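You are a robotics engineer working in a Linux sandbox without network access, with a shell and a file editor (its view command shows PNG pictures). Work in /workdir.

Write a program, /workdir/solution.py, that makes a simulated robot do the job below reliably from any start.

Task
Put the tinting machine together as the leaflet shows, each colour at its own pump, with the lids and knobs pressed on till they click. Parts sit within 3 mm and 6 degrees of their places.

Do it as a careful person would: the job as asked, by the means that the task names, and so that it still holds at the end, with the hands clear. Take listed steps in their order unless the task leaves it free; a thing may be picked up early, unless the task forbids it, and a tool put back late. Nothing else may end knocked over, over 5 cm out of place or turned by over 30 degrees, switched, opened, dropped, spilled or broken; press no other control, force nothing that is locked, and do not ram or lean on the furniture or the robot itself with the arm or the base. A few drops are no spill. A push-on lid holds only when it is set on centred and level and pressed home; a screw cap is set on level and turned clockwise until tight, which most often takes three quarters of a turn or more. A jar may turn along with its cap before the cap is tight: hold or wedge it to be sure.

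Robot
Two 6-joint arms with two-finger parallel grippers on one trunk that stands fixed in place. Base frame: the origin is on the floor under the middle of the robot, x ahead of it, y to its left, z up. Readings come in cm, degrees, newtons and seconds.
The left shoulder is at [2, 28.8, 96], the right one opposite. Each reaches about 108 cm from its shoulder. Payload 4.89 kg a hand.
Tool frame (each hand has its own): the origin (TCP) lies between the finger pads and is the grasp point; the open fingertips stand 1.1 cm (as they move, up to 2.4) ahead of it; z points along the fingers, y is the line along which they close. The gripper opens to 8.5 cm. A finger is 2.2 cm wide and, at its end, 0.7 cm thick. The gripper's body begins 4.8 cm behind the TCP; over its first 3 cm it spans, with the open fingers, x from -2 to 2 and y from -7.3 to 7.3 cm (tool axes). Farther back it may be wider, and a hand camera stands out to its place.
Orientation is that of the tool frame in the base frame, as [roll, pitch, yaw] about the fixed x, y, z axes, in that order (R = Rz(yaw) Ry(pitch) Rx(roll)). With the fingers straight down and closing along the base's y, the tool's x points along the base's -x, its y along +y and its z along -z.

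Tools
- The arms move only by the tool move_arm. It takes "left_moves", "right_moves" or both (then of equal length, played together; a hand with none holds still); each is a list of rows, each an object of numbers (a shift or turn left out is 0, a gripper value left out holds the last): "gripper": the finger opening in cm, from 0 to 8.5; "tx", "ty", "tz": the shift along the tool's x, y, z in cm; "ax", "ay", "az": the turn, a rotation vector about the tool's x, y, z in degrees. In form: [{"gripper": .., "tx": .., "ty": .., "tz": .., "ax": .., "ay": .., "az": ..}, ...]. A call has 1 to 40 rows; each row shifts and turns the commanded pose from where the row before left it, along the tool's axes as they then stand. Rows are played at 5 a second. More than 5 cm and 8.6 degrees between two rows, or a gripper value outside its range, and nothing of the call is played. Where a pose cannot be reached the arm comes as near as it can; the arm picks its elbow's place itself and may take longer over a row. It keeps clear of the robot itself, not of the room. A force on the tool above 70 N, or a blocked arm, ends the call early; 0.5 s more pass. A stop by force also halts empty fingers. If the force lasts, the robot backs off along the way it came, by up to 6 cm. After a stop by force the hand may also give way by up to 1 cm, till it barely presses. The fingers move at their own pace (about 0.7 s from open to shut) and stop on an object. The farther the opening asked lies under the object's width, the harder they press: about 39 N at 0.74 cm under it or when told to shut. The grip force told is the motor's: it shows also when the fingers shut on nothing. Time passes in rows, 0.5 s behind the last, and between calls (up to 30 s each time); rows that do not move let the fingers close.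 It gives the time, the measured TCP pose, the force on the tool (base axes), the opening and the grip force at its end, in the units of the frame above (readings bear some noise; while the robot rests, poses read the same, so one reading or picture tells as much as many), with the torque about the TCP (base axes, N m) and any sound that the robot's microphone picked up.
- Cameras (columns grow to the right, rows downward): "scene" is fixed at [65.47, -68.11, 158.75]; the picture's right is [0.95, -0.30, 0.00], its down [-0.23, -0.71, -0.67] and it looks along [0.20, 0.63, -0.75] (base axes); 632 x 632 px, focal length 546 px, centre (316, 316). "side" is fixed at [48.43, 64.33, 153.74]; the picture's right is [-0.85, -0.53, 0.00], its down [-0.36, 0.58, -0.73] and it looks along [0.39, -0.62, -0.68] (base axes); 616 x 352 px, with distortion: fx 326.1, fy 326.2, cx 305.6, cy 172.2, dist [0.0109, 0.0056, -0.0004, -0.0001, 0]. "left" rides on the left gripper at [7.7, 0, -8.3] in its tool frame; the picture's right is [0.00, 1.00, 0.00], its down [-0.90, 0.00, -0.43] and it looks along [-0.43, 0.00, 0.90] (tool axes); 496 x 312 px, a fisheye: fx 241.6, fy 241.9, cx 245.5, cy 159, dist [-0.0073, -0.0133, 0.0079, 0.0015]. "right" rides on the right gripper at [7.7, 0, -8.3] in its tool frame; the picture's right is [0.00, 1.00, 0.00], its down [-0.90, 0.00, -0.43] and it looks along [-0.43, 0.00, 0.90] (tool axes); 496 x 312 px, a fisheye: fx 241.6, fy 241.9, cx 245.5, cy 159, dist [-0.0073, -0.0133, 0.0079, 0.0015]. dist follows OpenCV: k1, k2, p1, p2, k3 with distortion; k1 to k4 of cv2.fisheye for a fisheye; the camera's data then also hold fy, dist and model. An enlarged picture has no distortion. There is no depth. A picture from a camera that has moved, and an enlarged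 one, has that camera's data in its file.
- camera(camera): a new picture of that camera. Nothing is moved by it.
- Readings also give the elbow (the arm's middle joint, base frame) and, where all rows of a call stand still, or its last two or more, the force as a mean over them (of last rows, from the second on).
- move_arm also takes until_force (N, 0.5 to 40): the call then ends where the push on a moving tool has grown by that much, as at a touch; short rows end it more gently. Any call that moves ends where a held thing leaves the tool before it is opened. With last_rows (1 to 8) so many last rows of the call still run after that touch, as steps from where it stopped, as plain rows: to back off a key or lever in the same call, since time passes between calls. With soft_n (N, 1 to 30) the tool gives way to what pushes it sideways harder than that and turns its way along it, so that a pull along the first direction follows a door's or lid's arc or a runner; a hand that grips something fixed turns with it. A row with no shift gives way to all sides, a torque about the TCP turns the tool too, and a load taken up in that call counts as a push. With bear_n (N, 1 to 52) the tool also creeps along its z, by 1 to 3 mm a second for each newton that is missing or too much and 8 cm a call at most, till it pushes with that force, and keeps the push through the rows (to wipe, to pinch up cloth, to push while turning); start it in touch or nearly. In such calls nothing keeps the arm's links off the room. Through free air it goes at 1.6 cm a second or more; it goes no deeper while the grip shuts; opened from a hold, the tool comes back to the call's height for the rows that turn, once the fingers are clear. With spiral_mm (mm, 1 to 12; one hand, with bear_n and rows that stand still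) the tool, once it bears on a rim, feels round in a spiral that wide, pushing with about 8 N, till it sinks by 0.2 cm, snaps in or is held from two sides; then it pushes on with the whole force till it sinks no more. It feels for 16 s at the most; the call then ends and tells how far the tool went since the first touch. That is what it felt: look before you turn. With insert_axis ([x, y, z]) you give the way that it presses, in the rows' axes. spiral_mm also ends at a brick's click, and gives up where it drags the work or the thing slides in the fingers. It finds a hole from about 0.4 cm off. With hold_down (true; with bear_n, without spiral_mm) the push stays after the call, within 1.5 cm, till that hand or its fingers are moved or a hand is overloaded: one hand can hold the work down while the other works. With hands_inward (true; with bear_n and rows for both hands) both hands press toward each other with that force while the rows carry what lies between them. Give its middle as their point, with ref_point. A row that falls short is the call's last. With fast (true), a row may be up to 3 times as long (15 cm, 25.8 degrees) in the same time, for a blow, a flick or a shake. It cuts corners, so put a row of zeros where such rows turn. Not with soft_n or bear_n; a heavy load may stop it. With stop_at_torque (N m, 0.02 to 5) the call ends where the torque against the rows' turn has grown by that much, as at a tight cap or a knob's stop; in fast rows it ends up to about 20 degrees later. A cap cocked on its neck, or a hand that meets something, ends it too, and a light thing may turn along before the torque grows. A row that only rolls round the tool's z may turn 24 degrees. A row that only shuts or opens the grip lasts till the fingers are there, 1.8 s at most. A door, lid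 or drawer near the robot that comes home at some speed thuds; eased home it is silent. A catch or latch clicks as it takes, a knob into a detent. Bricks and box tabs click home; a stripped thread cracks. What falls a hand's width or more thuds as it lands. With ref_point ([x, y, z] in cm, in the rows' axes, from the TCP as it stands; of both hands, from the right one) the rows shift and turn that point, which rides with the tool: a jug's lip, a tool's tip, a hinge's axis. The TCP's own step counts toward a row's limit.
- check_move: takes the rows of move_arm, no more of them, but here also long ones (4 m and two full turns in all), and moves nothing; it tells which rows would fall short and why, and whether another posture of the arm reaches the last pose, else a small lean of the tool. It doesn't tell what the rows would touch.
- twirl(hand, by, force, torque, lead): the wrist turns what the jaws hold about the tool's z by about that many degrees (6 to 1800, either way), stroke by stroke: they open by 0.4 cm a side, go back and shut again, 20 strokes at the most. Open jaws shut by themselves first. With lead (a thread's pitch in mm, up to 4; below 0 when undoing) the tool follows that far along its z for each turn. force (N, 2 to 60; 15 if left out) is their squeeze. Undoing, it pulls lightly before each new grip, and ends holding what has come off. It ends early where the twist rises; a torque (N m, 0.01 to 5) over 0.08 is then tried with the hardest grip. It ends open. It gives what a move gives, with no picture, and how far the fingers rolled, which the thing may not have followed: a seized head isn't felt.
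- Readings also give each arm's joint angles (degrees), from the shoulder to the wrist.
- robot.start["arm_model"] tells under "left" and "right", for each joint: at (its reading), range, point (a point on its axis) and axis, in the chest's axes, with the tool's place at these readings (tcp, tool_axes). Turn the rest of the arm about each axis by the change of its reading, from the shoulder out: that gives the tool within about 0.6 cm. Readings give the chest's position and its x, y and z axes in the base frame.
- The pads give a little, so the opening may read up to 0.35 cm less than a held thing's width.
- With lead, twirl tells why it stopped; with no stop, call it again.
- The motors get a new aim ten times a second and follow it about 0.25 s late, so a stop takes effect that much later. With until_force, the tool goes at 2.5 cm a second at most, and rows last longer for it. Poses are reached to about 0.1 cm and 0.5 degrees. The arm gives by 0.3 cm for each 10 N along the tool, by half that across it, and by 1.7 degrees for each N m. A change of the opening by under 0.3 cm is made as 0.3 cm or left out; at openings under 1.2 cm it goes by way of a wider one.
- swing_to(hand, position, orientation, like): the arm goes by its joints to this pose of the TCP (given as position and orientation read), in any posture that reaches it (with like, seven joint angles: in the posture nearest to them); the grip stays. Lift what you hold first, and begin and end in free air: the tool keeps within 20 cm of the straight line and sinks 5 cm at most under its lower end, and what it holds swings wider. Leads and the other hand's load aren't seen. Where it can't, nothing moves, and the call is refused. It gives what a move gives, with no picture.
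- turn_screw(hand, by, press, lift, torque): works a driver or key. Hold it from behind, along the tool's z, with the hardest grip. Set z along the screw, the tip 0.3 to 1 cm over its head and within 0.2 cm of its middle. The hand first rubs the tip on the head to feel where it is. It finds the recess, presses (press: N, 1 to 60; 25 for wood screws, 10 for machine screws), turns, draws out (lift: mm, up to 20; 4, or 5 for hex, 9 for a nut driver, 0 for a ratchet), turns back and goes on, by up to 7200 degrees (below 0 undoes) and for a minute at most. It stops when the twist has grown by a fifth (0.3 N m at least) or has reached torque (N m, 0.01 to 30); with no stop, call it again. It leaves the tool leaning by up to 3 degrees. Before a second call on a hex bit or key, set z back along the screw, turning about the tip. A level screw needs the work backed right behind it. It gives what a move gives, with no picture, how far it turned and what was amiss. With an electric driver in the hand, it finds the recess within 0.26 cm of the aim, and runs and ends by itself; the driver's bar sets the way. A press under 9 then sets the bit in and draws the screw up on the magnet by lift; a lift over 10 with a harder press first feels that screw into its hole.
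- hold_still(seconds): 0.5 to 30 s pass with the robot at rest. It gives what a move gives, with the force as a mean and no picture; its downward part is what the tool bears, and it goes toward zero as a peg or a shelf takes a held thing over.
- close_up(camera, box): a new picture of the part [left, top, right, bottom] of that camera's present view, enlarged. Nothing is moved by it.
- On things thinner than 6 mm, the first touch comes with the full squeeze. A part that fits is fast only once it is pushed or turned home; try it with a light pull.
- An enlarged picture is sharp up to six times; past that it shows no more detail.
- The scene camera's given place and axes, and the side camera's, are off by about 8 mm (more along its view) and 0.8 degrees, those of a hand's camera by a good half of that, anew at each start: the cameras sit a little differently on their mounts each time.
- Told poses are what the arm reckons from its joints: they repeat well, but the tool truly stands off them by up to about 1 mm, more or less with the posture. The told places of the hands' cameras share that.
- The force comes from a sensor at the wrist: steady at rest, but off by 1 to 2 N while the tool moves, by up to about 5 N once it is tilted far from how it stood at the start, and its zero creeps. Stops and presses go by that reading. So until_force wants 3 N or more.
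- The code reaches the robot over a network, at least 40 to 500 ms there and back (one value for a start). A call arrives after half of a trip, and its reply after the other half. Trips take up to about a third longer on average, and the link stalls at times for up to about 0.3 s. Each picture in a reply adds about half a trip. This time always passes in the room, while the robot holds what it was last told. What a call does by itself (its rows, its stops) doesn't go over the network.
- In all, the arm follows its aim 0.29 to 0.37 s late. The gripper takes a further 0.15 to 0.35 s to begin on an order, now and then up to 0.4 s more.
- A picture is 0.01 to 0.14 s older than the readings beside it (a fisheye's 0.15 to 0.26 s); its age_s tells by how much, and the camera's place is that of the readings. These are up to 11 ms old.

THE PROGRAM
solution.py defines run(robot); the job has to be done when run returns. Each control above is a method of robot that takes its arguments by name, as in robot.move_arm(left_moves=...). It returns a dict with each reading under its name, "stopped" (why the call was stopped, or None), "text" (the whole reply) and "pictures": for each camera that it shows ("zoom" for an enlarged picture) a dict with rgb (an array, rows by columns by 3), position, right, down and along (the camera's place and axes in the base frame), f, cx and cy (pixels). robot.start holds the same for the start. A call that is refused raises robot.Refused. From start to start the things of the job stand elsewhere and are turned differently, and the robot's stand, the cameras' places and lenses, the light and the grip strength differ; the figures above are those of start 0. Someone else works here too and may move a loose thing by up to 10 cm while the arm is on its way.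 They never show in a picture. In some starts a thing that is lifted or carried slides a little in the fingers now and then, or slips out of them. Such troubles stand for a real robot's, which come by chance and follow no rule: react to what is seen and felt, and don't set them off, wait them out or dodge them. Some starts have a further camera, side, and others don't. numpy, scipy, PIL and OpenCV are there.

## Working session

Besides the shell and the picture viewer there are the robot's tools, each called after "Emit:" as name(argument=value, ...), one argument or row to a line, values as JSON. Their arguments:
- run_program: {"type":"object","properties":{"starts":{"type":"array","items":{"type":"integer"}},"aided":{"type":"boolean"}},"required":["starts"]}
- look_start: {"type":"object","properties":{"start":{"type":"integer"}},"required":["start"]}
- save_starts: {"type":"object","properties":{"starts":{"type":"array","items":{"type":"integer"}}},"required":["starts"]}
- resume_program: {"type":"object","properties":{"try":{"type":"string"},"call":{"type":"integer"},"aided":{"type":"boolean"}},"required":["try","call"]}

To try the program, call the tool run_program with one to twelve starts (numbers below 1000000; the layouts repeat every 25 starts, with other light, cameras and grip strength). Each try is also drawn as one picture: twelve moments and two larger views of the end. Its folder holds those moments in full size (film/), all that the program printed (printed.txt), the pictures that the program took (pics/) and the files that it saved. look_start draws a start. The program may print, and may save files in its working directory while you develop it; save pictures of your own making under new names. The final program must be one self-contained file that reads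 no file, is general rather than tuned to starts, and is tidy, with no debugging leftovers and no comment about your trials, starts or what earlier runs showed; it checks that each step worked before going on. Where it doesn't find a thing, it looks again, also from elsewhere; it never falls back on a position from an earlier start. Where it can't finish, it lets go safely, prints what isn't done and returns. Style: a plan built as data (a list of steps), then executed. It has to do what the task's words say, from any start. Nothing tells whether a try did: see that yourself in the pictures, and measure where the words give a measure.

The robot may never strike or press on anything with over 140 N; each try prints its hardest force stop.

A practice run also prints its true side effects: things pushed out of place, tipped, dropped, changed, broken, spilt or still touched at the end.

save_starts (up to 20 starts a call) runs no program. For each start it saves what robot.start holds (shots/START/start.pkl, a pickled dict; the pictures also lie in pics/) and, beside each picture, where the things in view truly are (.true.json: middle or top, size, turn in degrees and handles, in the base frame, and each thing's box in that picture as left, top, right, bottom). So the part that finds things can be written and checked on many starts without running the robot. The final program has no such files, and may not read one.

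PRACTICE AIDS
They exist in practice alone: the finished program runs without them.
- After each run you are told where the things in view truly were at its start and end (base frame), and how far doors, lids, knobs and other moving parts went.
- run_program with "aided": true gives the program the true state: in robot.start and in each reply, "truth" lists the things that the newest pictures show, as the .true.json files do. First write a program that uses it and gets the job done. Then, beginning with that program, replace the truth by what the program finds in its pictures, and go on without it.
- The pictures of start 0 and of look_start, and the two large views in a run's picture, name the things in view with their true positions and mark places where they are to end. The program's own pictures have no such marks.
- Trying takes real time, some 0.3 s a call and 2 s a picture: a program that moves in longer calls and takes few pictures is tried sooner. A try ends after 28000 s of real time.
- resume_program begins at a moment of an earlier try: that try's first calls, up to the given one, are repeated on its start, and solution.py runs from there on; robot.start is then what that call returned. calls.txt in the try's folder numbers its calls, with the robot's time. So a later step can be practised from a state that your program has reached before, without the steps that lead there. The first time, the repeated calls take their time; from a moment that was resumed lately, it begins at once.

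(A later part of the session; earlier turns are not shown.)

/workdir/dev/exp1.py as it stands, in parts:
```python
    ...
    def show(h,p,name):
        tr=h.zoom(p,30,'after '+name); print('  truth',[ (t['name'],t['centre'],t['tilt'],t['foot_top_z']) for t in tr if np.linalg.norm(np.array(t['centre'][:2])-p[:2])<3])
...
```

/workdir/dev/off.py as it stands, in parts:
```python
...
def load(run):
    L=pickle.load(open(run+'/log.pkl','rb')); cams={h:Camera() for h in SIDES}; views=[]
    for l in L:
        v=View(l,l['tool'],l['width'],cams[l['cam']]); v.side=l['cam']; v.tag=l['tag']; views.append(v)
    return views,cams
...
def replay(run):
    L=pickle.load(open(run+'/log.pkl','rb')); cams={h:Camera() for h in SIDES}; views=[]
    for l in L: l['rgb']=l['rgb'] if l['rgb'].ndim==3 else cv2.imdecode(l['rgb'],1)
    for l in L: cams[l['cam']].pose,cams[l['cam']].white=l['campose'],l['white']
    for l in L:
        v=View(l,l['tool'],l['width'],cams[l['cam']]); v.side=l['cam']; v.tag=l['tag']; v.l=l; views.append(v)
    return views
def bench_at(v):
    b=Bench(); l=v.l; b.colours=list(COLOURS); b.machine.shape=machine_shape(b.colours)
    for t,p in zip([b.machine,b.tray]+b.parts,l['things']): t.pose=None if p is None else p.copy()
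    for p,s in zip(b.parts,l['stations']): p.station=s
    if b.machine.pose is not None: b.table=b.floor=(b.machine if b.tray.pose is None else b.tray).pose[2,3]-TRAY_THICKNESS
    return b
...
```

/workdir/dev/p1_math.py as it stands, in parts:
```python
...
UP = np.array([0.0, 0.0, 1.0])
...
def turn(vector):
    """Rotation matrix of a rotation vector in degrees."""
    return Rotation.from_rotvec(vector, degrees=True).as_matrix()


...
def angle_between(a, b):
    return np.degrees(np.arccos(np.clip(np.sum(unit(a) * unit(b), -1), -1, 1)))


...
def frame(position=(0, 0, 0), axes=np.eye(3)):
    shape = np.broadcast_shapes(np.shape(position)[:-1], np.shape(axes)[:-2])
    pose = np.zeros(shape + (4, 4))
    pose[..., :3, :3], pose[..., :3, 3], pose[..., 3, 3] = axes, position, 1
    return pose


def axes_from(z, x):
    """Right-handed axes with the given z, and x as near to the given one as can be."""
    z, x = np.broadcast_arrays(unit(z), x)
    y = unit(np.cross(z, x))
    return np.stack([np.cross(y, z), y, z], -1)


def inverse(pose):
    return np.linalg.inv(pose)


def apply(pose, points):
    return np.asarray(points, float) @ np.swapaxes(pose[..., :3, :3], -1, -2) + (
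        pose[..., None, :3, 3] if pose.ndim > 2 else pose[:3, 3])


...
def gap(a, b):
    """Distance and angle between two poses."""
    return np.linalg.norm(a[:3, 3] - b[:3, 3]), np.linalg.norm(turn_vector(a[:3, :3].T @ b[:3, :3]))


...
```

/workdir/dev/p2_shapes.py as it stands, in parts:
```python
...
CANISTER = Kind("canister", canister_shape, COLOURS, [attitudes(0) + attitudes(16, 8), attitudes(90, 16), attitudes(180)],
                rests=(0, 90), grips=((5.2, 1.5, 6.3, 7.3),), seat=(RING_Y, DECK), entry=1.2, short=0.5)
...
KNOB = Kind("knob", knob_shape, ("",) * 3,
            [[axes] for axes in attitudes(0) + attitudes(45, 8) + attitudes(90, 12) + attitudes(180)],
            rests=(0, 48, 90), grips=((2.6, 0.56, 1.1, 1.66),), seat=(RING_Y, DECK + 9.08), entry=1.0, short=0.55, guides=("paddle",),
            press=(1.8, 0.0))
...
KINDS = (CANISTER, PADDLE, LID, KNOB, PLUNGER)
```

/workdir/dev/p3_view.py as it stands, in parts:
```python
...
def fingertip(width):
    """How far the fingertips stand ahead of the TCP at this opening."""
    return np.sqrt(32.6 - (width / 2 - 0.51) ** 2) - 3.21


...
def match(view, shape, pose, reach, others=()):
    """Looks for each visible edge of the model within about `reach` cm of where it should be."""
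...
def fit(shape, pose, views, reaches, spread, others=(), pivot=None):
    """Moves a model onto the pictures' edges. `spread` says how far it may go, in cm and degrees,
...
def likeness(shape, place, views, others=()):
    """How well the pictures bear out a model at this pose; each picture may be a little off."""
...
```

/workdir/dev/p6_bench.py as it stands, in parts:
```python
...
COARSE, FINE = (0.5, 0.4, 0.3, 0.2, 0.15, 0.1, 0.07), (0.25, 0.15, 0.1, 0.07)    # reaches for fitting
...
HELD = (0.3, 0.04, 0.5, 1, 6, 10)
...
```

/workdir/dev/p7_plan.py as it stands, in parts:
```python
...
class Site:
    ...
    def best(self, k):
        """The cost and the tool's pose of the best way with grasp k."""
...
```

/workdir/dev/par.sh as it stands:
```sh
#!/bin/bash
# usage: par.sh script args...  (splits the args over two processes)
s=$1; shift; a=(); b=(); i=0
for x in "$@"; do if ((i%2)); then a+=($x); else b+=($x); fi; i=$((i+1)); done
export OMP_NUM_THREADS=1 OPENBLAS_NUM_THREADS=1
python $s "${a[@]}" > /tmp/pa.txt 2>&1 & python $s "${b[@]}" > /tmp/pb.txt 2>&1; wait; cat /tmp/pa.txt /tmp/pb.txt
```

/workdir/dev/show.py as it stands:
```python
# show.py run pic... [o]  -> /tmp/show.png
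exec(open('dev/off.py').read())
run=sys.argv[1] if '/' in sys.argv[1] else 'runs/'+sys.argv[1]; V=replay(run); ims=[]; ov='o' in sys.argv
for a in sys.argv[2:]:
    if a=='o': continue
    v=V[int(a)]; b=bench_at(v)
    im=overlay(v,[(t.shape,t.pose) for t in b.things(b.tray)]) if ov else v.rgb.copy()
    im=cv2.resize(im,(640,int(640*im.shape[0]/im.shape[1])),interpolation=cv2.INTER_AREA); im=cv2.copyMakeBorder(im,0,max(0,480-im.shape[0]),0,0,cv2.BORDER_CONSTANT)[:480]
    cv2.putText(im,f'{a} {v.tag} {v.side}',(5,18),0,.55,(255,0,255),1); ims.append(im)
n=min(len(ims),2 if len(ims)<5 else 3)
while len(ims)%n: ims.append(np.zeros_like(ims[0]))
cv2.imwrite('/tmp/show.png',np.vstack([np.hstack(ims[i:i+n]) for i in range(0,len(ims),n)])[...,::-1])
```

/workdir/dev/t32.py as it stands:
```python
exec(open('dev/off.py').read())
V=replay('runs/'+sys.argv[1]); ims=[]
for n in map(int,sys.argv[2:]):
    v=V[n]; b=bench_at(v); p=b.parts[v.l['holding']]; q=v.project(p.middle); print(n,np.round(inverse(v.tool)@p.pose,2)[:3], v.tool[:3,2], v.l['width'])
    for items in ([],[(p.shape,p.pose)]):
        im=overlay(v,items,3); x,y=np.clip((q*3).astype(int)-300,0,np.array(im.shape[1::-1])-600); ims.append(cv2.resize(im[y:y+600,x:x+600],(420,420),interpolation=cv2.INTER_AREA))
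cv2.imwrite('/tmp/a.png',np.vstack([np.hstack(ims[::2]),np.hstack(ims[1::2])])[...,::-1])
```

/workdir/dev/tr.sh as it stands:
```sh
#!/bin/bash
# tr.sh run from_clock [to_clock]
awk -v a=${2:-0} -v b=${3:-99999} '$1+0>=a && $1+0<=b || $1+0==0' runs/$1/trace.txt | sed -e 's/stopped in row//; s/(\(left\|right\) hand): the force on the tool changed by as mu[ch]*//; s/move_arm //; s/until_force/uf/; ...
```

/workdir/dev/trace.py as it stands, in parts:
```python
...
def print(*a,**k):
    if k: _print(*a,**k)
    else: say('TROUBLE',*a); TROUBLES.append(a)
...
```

View /tmp/a.png

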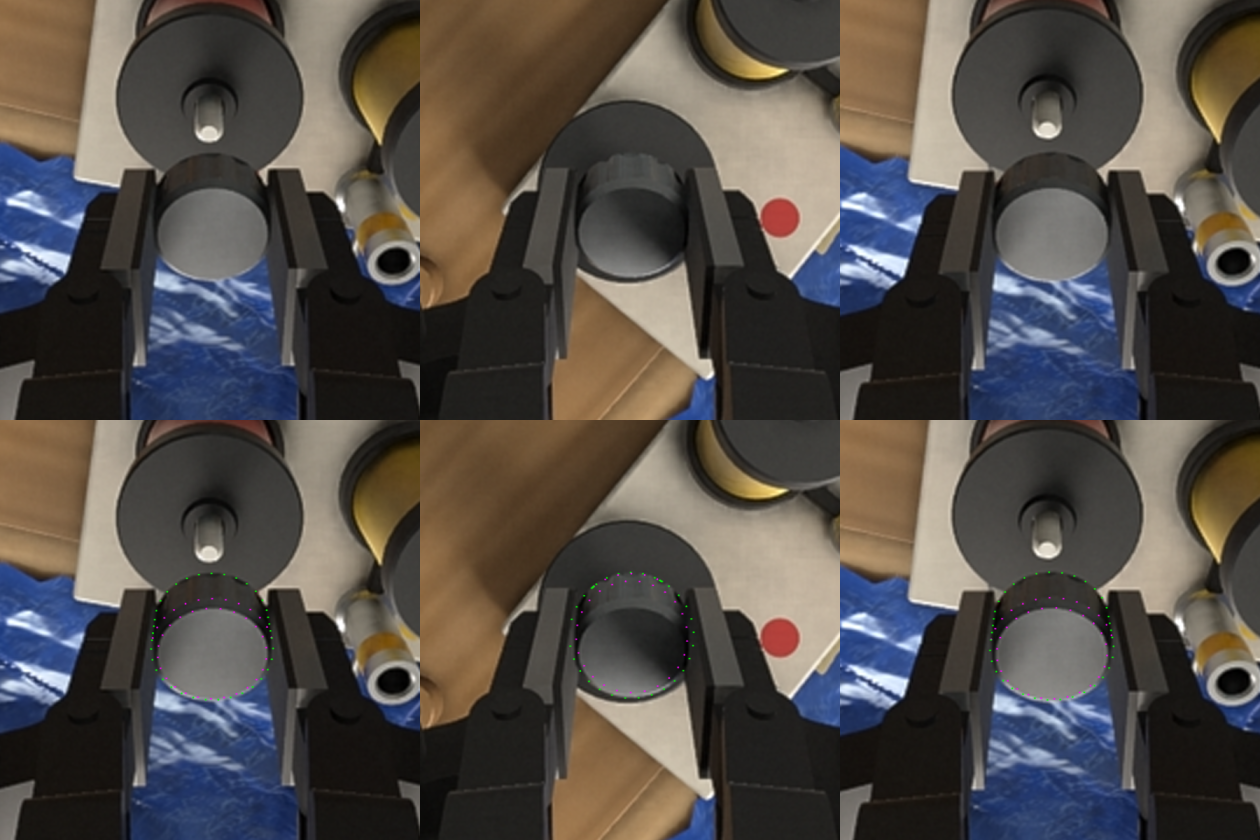

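```bash
cd /workdir; cat > dev/t33.py <<'E'
exec(open('dev/off.py').read())
TIGHT=(0.1,0.04,0.15,1,2,10)
def hyp(v,part,pose0,slide,swing,spread,side=0):
    axis=pose0[:3,2]; pinch=apply(v.tool,[0,0,fingertip(v.l['width'])-.7])
    pivot=frame(pose0[:3,3]+axis*np.dot(pinch-pose0[:3,3],axis),axes_from(axis,np.cross(v.tool[:3,1],axis)))
    start=pivot@frame(slide*UP,turn([0,swing,0]))
    pose=fit(part.shape,start@inverse(pivot)@pose0,[v],COARSE[2:],spread,pivot=start); return pose,likeness(part.shape,pose,[v])
out=[]
for run in sys.argv[1:]:
    V=replay('runs/'+run)
    for n,v in enumerate(V):
        if v.tag!='line_up' or V[n-1].tag=='line_up': continue
        b=bench_at(v); p=b.parts[v.l['holding']]
        R=[hyp(v,p,p.pose,0,0,TIGHT)]+[hyp(v,p,p.pose,a,c,HELD) for a,c in itertools.product((0,-.6,.6,-1.3),(0,-9,9,-20,20))]
        T=v.l['truth']; t=None
        if T:
            tr=[x for x in T if p.kind.name in x['name'] and p.colour in x['name'] and not(p.kind is CANISTER and 'lid' in x['name'])]
            if tr: t=min(tr,key=lambda x:np.linalg.norm(p.middle-x['centre']))
        out.append(dict(run=run,n=n,kind=p.kind.name,pose0=p.pose,mid=p.shape.middle,t=t,R=[(q,l.edges,l.paint,l.evidence) for q,l in R]))
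pickle.dump(out,open(f'/tmp/holds_{sys.argv[1]}.pkl','wb'))
E
rm -f /tmp/holds_*; time dev/par.sh dev/t33.py $(cd runs; ls -d 015_* 016_* 017_* 018_*)
cat > dev/t34.py <<'E'
exec(open('dev/off.py').read())
D=[d for f in glob.glob('/tmp/holds_*.pkl') for d in pickle.load(open(f,'rb'))]
for k in KINDS:
    E=[d for d in D if d['kind']==k.name]; rows=[]
    for d in E:
        R=d['R']; far=[r for r in R[1:] if gap(r[0],R[0][0])[0]>.25 or angle_between(r[0][:3,2],R[0][0][:3,2])>5]
        rows.append([R[0][1],R[0][3],R[1][3]/R[0][3],max([r[3] for r in far],default=0)/R[0][3]])
    rows=np.array(rows); print(k.name,len(E),'tight edges',np.percentile(rows[:,0],[0,5,50]),'ev',np.percentile(rows[:,1],[0,5,50]),'loose/tight',np.percentile(rows[:,2],[50,95,100]),'far/tight',np.percentile(rows[:,3],[50,95,99,100]))
    for name,get in (('none',lambda d:d['pose0']),('tight',lambda d:d['R'][0][0]),('loose',lambda d:d['R'][1][0])):
        e=np.array([[np.linalg.norm((apply(get(d),d['mid'])-d['t']['centre'])[:2]),abs((apply(get(d),d['mid'])-d['t']['centre'])[2]),abs(angle_between(get(d)[:3,2],UP)-d['t']['tilt'])] for d in E if d['t']])
        print('   ',name,'xy',np.percentile(e[:,0],[50,90,100]),'z',np.percentile(e[:,1],[50,90,100]),'tilt',np.percentile(e[:,2],[50,90,100]))
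E
python dev/t34.py
```

```text
Traceback (most recent call last):
  File "/workdir/dev/t33.py", line 10, in <module>
    V=replay('runs/'+run)
  File "<string>", line 35, in replay
FileNotFoundError: [Errno 2] No such file or directory: 'runs/015_start100/log.pkl'
canister 48 tight edges [0.44 0.46 0.57] ev [34.89 38.32 50.9 ] loose/tight [1.   1.01 1.03] far/tight [0.68 0.89 0.99 1.07]
    none xy [0.07 0.15 0.25] z [0.03 0.15 0.21] tilt [0.48 0.86 0.98]
    tight xy [0.06 0.12 0.23] z [0.05 0.12 0.16] tilt [0.4  0.7  1.72]
    loose xy [0.06 0.13 0.24] z [0.05 0.13 0.19] tilt [0.39 0.69 2.08]
paddle 47 tight edges [0.45 0.5  0.56] ev [30.81 32.06 40.93] loose/tight [1.01 1.05 1.07] far/tight [0.83 0.96 1.02 1.05]
    none xy [0.07 0.13 0.15] z [0.07 0.16 0.18] tilt [0.4  0.67 0.91]
    tight xy [0.09 0.13 0.17] z [0.07 0.16 0.28] tilt [0.34 0.65 0.77]
    loose xy [0.11 0.21 0.3 ] z [0.11 0.24 0.43] tilt [0.35 0.78 0.94]
lid 45 tight edges [0.41 0.41 0.49] ev [28.6  30.07 36.91] loose/tight [1.   1.01 1.02] far/tight [0.66 0.77 0.82 0.83]
    none xy [0.07 0.12 0.16] z [0.05 0.13 0.14] tilt [0.37 1.4  1.78]
    tight xy [0.1  0.16 0.18] z [0.06 0.13 0.15] tilt [0.65 1.02 1.51]
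    loose xy [0.12 0.18 0.19] z [0.05 0.16 0.19] tilt [0.7  1.27 1.98]
knob 45 tight edges [0.39 0.49 0.56] ev [12.58 15.9  19.49] loose/tight [0.99 1.06 1.15] far/tight [0.94 1.09 1.48 1.64]
    none xy [0.07 0.14 0.2 ] z [0.05 0.12 0.19] tilt [0.44 0.78 1.65]
    tight xy [0.07 0.15 0.28] z [0.06 0.18 0.25] tilt [0.58 1.41 2.02]
    loose xy [0.07 0.15 0.34] z [0.08 0.21 0.26] tilt [0.64 1.8  5.87]
plunger 41 tight edges [0.41 0.48 0.61] ev [24.32 28.63 37.37] loose/tight [1.   1.04 1.06] far/tight [0.9  1.   1.02 1.02]
    none xy [0.06 0.12 0.17] z [0.07 0.18 0.24] tilt [0.56 0.81 1.46]
    tight xy [0.07 0.14 0.2 ] z [0.05 0.19 0.26] tilt [0.31 0.71 1.09]
    loose xy [0.08 0.14 0.21] z [0.07 0.18 0.29] tilt [0.32 0.7  2.38]
real	1m57.061s
user	1m41.157s
sys	0m0.896s
```

```bash
cd /workdir; cat > dev/t33.py <<'E'
exec(open('dev/off.py').read())
TIGHT=(0.1,0.04,0.15,1,2,10)
def pivot_of(v,pose0):
    axis=pose0[:3,2]; pinch=apply(v.tool,[0,0,fingertip(v.l['width'])-.7])
    return frame(pose0[:3,3]+axis*np.dot(pinch-pose0[:3,3],axis),axes_from(axis,np.cross(v.tool[:3,1],axis)))
def disp(v,pose0,slide,swing,side=0):
    pivot=pivot_of(v,pose0); start=pivot@frame([side,0,slide],turn([0,swing,0])); return start@inverse(pivot)@pose0,start
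def hyp(v,part,pose0,slide,swing,spread,reach=COARSE[2:]):
    q,start=disp(v,pose0,slide,swing)
    pose=fit(part.shape,q,[v],reach,spread,pivot=start); l=likeness(part.shape,pose,[v]); m=match(v,part.shape,pose,.07)
    w=np.where(m.strong,1,.4) if m else np.ones(1)
    return pose,l.edges,l.paint,l.evidence,w.sum(),(m.weight@w/w.sum() if m else 0)
out=[]; rng=np.random.default_rng(1)
for run in sys.argv[1:]:
    if not os.path.exists(f'runs/{run}/log.pkl'): continue
    V=replay('runs/'+run)
    for n,v in enumerate(V):
        if v.tag!='line_up' or V[n-1].tag=='line_up': continue
        b=bench_at(v); p=b.parts[v.l['holding']]
        if p.kind is not KNOB and rng.random()>.25: continue
        for case in (0,1,2):
            d=[(0,0,0),(rng.uniform(.3,.6),0,0),(0,rng.choice([-1,1])*rng.uniform(8,15),0)][case]
            p0=disp(v,p.pose,*d)[0]
            R=[hyp(v,p,p0,0,0,TIGHT,FINE[1:])]+[hyp(v,p,p0,a,c,HELD) for a,c in itertools.product((0,-.5,-1.1),(0,-12,12))]
            out.append(dict(run=run,n=n,kind=p.kind.name,true=p.pose,case=case,d=d,R=R))
pickle.dump(out,open(f'/tmp/holds_{sys.argv[1]}.pkl','wb'))
E
rm -f /tmp/holds_*; time dev/par.sh dev/t33.py $(cd runs; ls -d 015_* 016_* 017_* 018_*)
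cat > dev/t34.py <<'E'
exec(open('dev/off.py').read())
D=[d for f in glob.glob('/tmp/holds_*.pkl') for d in pickle.load(open(f,'rb'))]
def wrong(q,t): return np.linalg.norm(q[:2,3]-t[:2,3])>.22 or abs(q[2,3]-t[2,3])>.3 or angle_between(q[:3,2],t[:3,2])>6
for k in KINDS:
    print(k.name,len([d for d in D if d['kind']==k.name])//3)
    for name,f in (('sum',lambda r:r[3]),('mean',lambda r:r[5]-.2),('sqrt',lambda r:(r[5]-.2)*r[4]**.5)):
        line=[]
        for bonus in (1.05,1.15,1.3,1.5):
            res=[0,0,0]
            for d in D:
                if d['kind']!=k.name: continue
                R=d['R']; best=max(R[1:],key=f); q=best[0] if f(best)>bonus*f(R[0]) else R[0][0]
                res[d['case']]+=int(wrong(q,d['true']))
            line.append(f'{bonus}:{res}')
        print('   ',name,*line)
E
python dev/t34.py
```

```text
canister 22
    sum 1.05:[1, 1, 1] 1.15:[1, 1, 1] 1.3:[1, 1, 1] 1.5:[1, 1, 1]
    mean 1.05:[1, 1, 1] 1.15:[1, 1, 1] 1.3:[1, 1, 1] 1.5:[1, 1, 1]
    sqrt 1.05:[1, 1, 1] 1.15:[1, 1, 1] 1.3:[1, 1, 1] 1.5:[1, 1, 1]
paddle 31
    sum 1.05:[0, 0, 0] 1.15:[0, 1, 0] 1.3:[0, 7, 0] 1.5:[0, 15, 0]
    mean 1.05:[0, 0, 0] 1.15:[0, 0, 0] 1.3:[0, 6, 0] 1.5:[0, 14, 0]
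    sqrt 1.05:[0, 1, 0] 1.15:[0, 1, 0] 1.3:[0, 6, 0] 1.5:[0, 15, 0]
lid 22
    sum 1.05:[0, 0, 1] 1.15:[0, 0, 1] 1.3:[0, 0, 1] 1.5:[0, 0, 2]
    mean 1.05:[0, 1, 1] 1.15:[0, 1, 1] 1.3:[0, 1, 1] 1.5:[0, 1, 2]
    sqrt 1.05:[0, 1, 1] 1.15:[0, 1, 1] 1.3:[0, 1, 1] 1.5:[0, 1, 3]
knob 91
    sum 1.05:[3, 6, 9] 1.15:[1, 4, 20] 1.3:[1, 2, 46] 1.5:[1, 5, 66]
    mean 1.05:[1, 1, 2] 1.15:[1, 1, 16] 1.3:[1, 1, 49] 1.5:[0, 1, 68]
    sqrt 1.05:[1, 3, 8] 1.15:[1, 2, 19] 1.3:[1, 2, 47] 1.5:[0, 2, 67]
plunger 14
    sum 1.05:[0, 2, 1] 1.15:[0, 2, 2] 1.3:[0, 2, 3] 1.5:[0, 2, 3]
    mean 1.05:[0, 2, 0] 1.15:[0, 2, 1] 1.3:[0, 2, 2] 1.5:[0, 2, 2]
    sqrt 1.05:[0, 2, 0] 1.15:[0, 2, 1] 1.3:[0, 2, 2] 1.5:[0, 2, 2]
real	1m5.639s
user	1m53.947s
sys	0m0.910s
```

```bash
cd /workdir; cat >> dev/t34.py <<'E'
f=lambda r:r[5]-.2
for d in D:
    R=d['R']; best=max(R[1:],key=f); q=best[0] if f(best)>1.05*f(R[0]) else R[0][0]
    if d['case']==0 and wrong(q,d['true']): print(d['run'],d['n'],d['kind'],q[:3,3]-d['true'][:3,3],angle_between(q[:3,2],d['true'][:3,2]),np.array(R[0][1:]),np.array(best[1:]))
for k in KINDS:
    r=[]
    for d in D:
        if d['kind']==k.name and d['case']==0:
            R=d['R']; r.append(max([f(x) for x in R[1:] if wrong(x[0],d['true'])],default=0)/f(R[0]))
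    print(k.name,np.sort(r)[-6:])
E
python dev/t34.py | tail -7
```

```text
015_start119 80 knob [-0.18  0.02 -0.09] 11.726081603107891 [ 0.41  1.   12.93 47.4   0.47] [ 0.53  1.   20.55 56.    0.57]
017_start115 31 canister [ 0.22 -0.06 -0.22] 2.397253127643697 [  0.38   1.    27.23 115.4    0.44] [  0.53   1.    46.35 120.2    0.59]
canister [0.61 0.61 0.65 0.66 0.7  1.62]
paddle [0.8  0.81 0.81 0.84 1.   1.  ]
lid [0.69 0.7  0.7  0.98 1.   1.01]
knob [0.95 0.97 1.   1.   1.02 1.35]
plunger [0.9  0.91 0.95 0.95 0.95 0.96]
```

```bash
cd /workdir; grep -B4 -A3 "hold.*pic 80$" runs/015_start119/trace.txt | cut -c1-170;  grep -B4 -A3 "hold.*pic 31$" runs/017_start115/trace.txt | cut -c1-170; python dev/t32.py 015_start119 80; cp /tmp/a.png /tmp/b.png; python dev/t32.py 017_start118 76; python -c "
import cv2,numpy as np; cv2.imwrite('/tmp/a.png',np.hstack([cv2.imread('/tmp/b.png'),cv2.imread('/tmp/a.png')]))"
```

```text
 896.0    located [ 75.57 -35.83  82.27] err [ 0.07 -0.03  0.07] tilt 90.0/90 pic 78
 896.0 pick knob [ 75.6 -35.8  82.3] t90 right cost 5.9 w2.6 th50 lean40 station 9.0
 905.5    hover e0.64 p1.00 ev28 moved [0.07 0.1  0.09] err [0.15 0.08 0.16] tilt 89.3/90 pic 79
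 916.6    width 2.55 F [2.  2.6 0.6]
 924.4    hold e0.53 p1.00 ev21 foot moved [-0.2   0.01 -0.09] swung 12.4 err [-0.19  0.11  0.08] tilt 12.2/0 pic 80
 924.4    seat moved [0.02 0.12 0.01]
 927.3    hold e0.58 p1.00 ev21 foot moved [0.26 0.02 0.01] swung 1.2 err [0.08 0.12 0.03] tilt 0.8/11 pic 81
 927.3    seat moved [ 0.01  0.03 -0.  ]
 117.7    located [91.55 27.1  84.68] err [ 0.05 -0.   -0.02] tilt 0.0/0 pic 29
 117.7 pick yellow canister [89.7 48.8 84.4] t16 left cost 0.5 w5.2 th10 lean8 station 0.0
 125.1    hover e0.82 p1.00 ev103 moved [-0.    0.01 -0.  ] err [ 0.01 -0.01  0.05] tilt 16.8/17 pic 30
 136.9    width 5.12 F [0.3 0.3 0.5]
 143.9    hold e0.53 p1.00 ev46 foot moved [ 0.21 -0.06 -0.19] swung 2.3 err [-0.01 -0.01 -0.03] tilt 2.4/3 pic 31
 143.9    seat moved [-0.    0.02  0.02] Me 0.68
 153.8    short -0.01 {'search': False} F [0.1 0.4 5.7] lateral [-0.02  0.03]
 157.8    mounted yellow canister True e0.56 p1.00 ev63 off [-0.11  0.01 -0.05] tilt 1.2 err [-0.01 -0.    0.02] tilt 0.2/0 pic 32
80 [[-0.64 -0.01 -0.77  0.9 ]
 [-0.02  1.   -0.    0.  ]
 [ 0.76  0.01 -0.64  2.9 ]] [ 0.76  0.07 -0.64] 2.55
76 [[-0.64  0.01 -0.76  0.31]
 [ 0.01  1.    0.    0.  ]
 [ 0.76 -0.01 -0.64  2.75]] [ 0.75  0.09 -0.65] 2.56
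```

View /tmp/a.png

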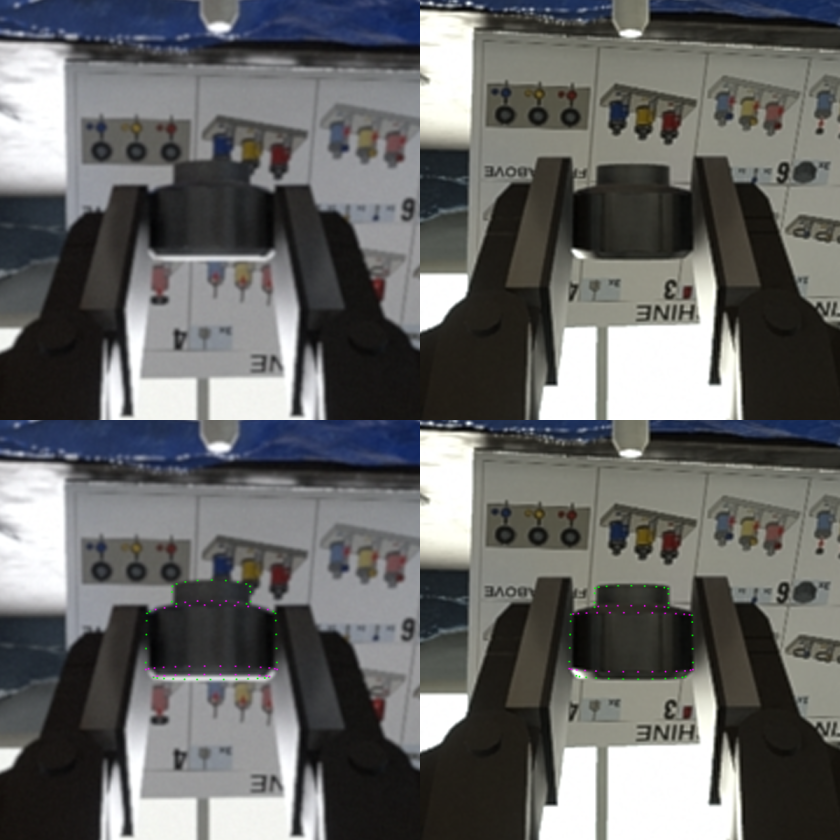

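```bash
cd /workdir; W=190 dev/tr.sh 018_start224 305 400 | grep -v "seat moved\|free"; echo; W=190 dev/tr.sh 018_start731205 315 400| grep -v "seat moved\|free"; echo; W=190 dev/tr.sh 018_start9214 335 470
```

```text
 319.0 {'uf': 6} STOP 8 F [1.0, 0.9, 0.7] at [84.09, 1.12, 94.48]
 319.0 short 0.03 True {'search': False} F [1. 0.9 0.7] lateral [-0.04 -0.02]
 322.6 mounted paddle True e0.39 p0.41 ev16 off [0.01 -0.13 0.14] tilt 0.5 pic 47
 322.6 pick paddle [93.1 -19.3 82.2] t88 right cost 11.0 w0.76 th70 lean26 station 9.0
 329.6 hover e0.69 p1.00 ev52 moved [-0.02 -0.01 0.02] pic 48
 335.8 {'uf': 6} STOP 6 F [-0.7, -0.3, 1.3] at [95.73, -23.82, 84.97]
 337.1 TROUBLE mount paddle 3 of 3: something is in the fingers' way
 342.1 locate paddle [93.07 -19.36 82.24]
 349.6 located [93.06 -19.34 82.26] pic 51
 349.6 pick paddle [93.1 -19.3 82.3] t88 right cost 13.6 w3.25 th90 lean2 station None
 359.9 hover e0.65 p1.00 ev52 moved [-0. 0.01 0.02] pic 52
 370.9 width 3.24 F [0.2 0.5 0.4]
 382.8 {'uf': 4} STOP 18 F [0.2, 0.5, 0.7] at [74.77, 12.7, 84.59]
 386.8 set down [73.15 11.11 82.42] t90
 386.8 locate paddle [76.63 14.59 82.56]

 335.6 hover e0.69 p1.00 ev62 moved [-0.07 -0.01 0.1 ] pic 46
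 345.8 TROUBLE mount paddle 3 of 3: the fingers missed the part
 351.0 locate paddle [91.95 1.53 82.85]
 357.0 located [92. 1.57 82.75] pic 49
 357.0 pick paddle [92. 1.6 82.7] t90 left cost 14.5 w0.76 th110 lean22 station None
 368.1 hover e0.74 p1.00 ev65 moved [-0.05 -0.02 0.09] pic 50
 377.1 width 0.8 F [-0.3 -0.9 -0.2]
 388.3 {'uf': 4} STOP 18 F [0.2, -1.3, 0.1] at [76.85, 37.95, 85.0]
 392.2 set down [71.26 32.33 82.61] t90
 392.2 locate paddle [74.71 35.84 83.08]
 398.7 located [75.48 35.42 82.58] pic 53
 398.7 pick paddle [75.5 35.4 82.6] t90 left cost 7.1 w0.76 th50 lean40 station 9.0

 339.9 {'uf': 6} STOP 7 F [0.9, -1.7, -0.3] at [82.79, -8.29, 93.7]
 339.9 short 0.01 True {'search': False} F [0.9 -1.7 -0.3] lateral [0.02 0.07]
 343.8 mounted paddle True e0.45 p1.00 ev9 off [-0. -0.06 0.08] tilt 1.0 pic 47
 343.8 pick paddle [83.6 -56.6 81.6] t90 right cost 9.4 w0.76 th70 lean22 station 9.0
 351.2 hover e0.63 p1.00 ev46 moved [-0.08 0.06 0.01] pic 48
 360.7 width 0.81 F [-0.4 -0.2 -0.2]
 369.6 hold e0.59 p1.00 ev38 foot moved [-0.06 0.03 -0.03] swung 1.0 pic 49
 369.6 TROUBLE mount paddle 3 of 3: the machine is not where it was
 369.6 free hands [('left', None, 6.76), ('right', 'paddle', 0.81)]
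 386.6 {'uf': 4} STOP 21 F [-0.8, 0.1, -0.6] at [87.66, -45.61, 84.45]
 390.7 set down [87.64 -35.67 82.52] t90
 408.5 locate paddle [87.71 -40.56 82.43]
 417.8 located [87.6 -40.53 82.52] pic 56
 417.8 pick paddle [87.6 -40.5 82.5] t90 right cost 7.0 w0.76 th40 lean50 station 9.0
 425.0 hover e0.70 p1.00 ev56 moved [-0.03 0.03 0.05] pic 57
 437.1 width 0.81 F [-2.5 -0.2 -1.5]
 445.9 hold e0.60 p1.00 ev44 foot moved [0.03 0.02 0.07] swung 1.1 pic 58
 445.9 seat moved [-0.08 -0.05 -0. ] aside [0. 0.] Me 0.68
 459.8 {'uf': 6} STOP 6 F [1.2, -1.1, 0.2] at [83.55, -17.19, 94.23]
 459.8 short 0.11 True {'search': False} F [1.2 -1.1 0.2] lateral [-0.02 0.04]
 463.9 mounted paddle True e0.46 p1.00 ev12 off [0.04 0.01 0.11] tilt 1.0 pic 59
 463.9 locate lid [72.01 31. 81.47]
```

```bash
cd /workdir; grep -B3 "pic 46" runs/018_start731205/trace.txt | head -2 | cut -c1-150; python dev/show.py 018_start731205 46 50; cp /tmp/show.png /tmp/b.png; python dev/show.py 018_start9214 49 58 o; python -c "
import cv2,numpy as np; cv2.imwrite('/tmp/a.png',np.vstack([cv2.imread('/tmp/b.png'),cv2.imread('/tmp/show.png')]))"; grep -n "gripper" runs/018_start731205/calls.txt | head -3 | cut -c1-200; awk '$0~/ 34[0-9]\.[0-9]/' runs/018_start731205/calls.txt | cut -c1-200 | head
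```

```text
 307.3    short 0.26 True {'search': False} F [-1.  -1.   1.6] lateral [-0.02  0.  ]
 311.4    mounted paddle True e0.46 p0.42 ev19 off [-0.03  0.17  0.4 ] tilt 1.3  pic 45
162 340.5 s move_arm
163 343.0 s move_arm
164 344.4 s move_arm
165 345.8 s move_arm
166 346.9 s move_arm
167 349.8 s move_arm
```

View /tmp/a.png

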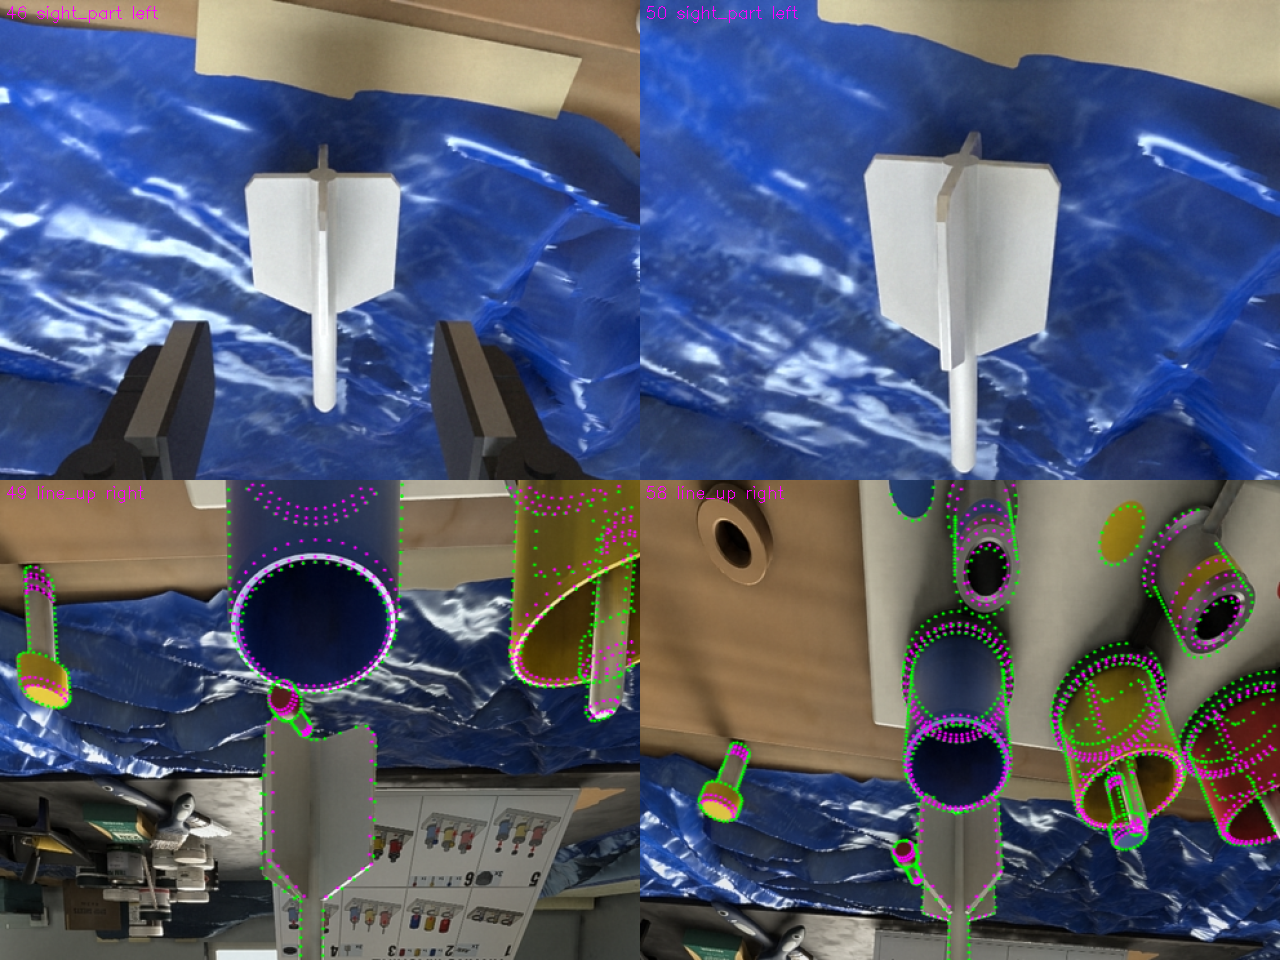

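```bash
cd /workdir; grep -B1 "pic 46" runs/018_start731205/trace.txt | cut -c1-150; grep -h "w3.25" -A3 runs/01[5-8]*/trace.txt | grep "width" | awk '{print $3}' | tr '\n' ' '; for w in 0.76 2.38 1.28 2.6 5.2 5.88; do echo; echo -n "$w: "; grep -h "pick.* w$w " -A4 runs/01[5-8]*/trace.txt | grep "width" | awk '{print $3}' | sort -n | sed -n '1p;$p' | tr '\n' ' '; done
```

```text
 311.4 pick paddle [92.   1.5 82.8] t90 left cost 14.6 w3.25 th100 lean10 station None
 335.6    hover e0.69 p1.00 ev62 moved [-0.07 -0.01  0.1 ]  pic 46
3.25 3.0 3.21 3.23 3.25 3.25 3.19 3.24 3.04 3.24 3.24 
0.76: 0.79 0.82 
2.38: 2.34 2.42 
1.28: 
2.6: 2.52 2.61 
5.2: 5.08 5.22 
5.88: 5.79 5.93 
```

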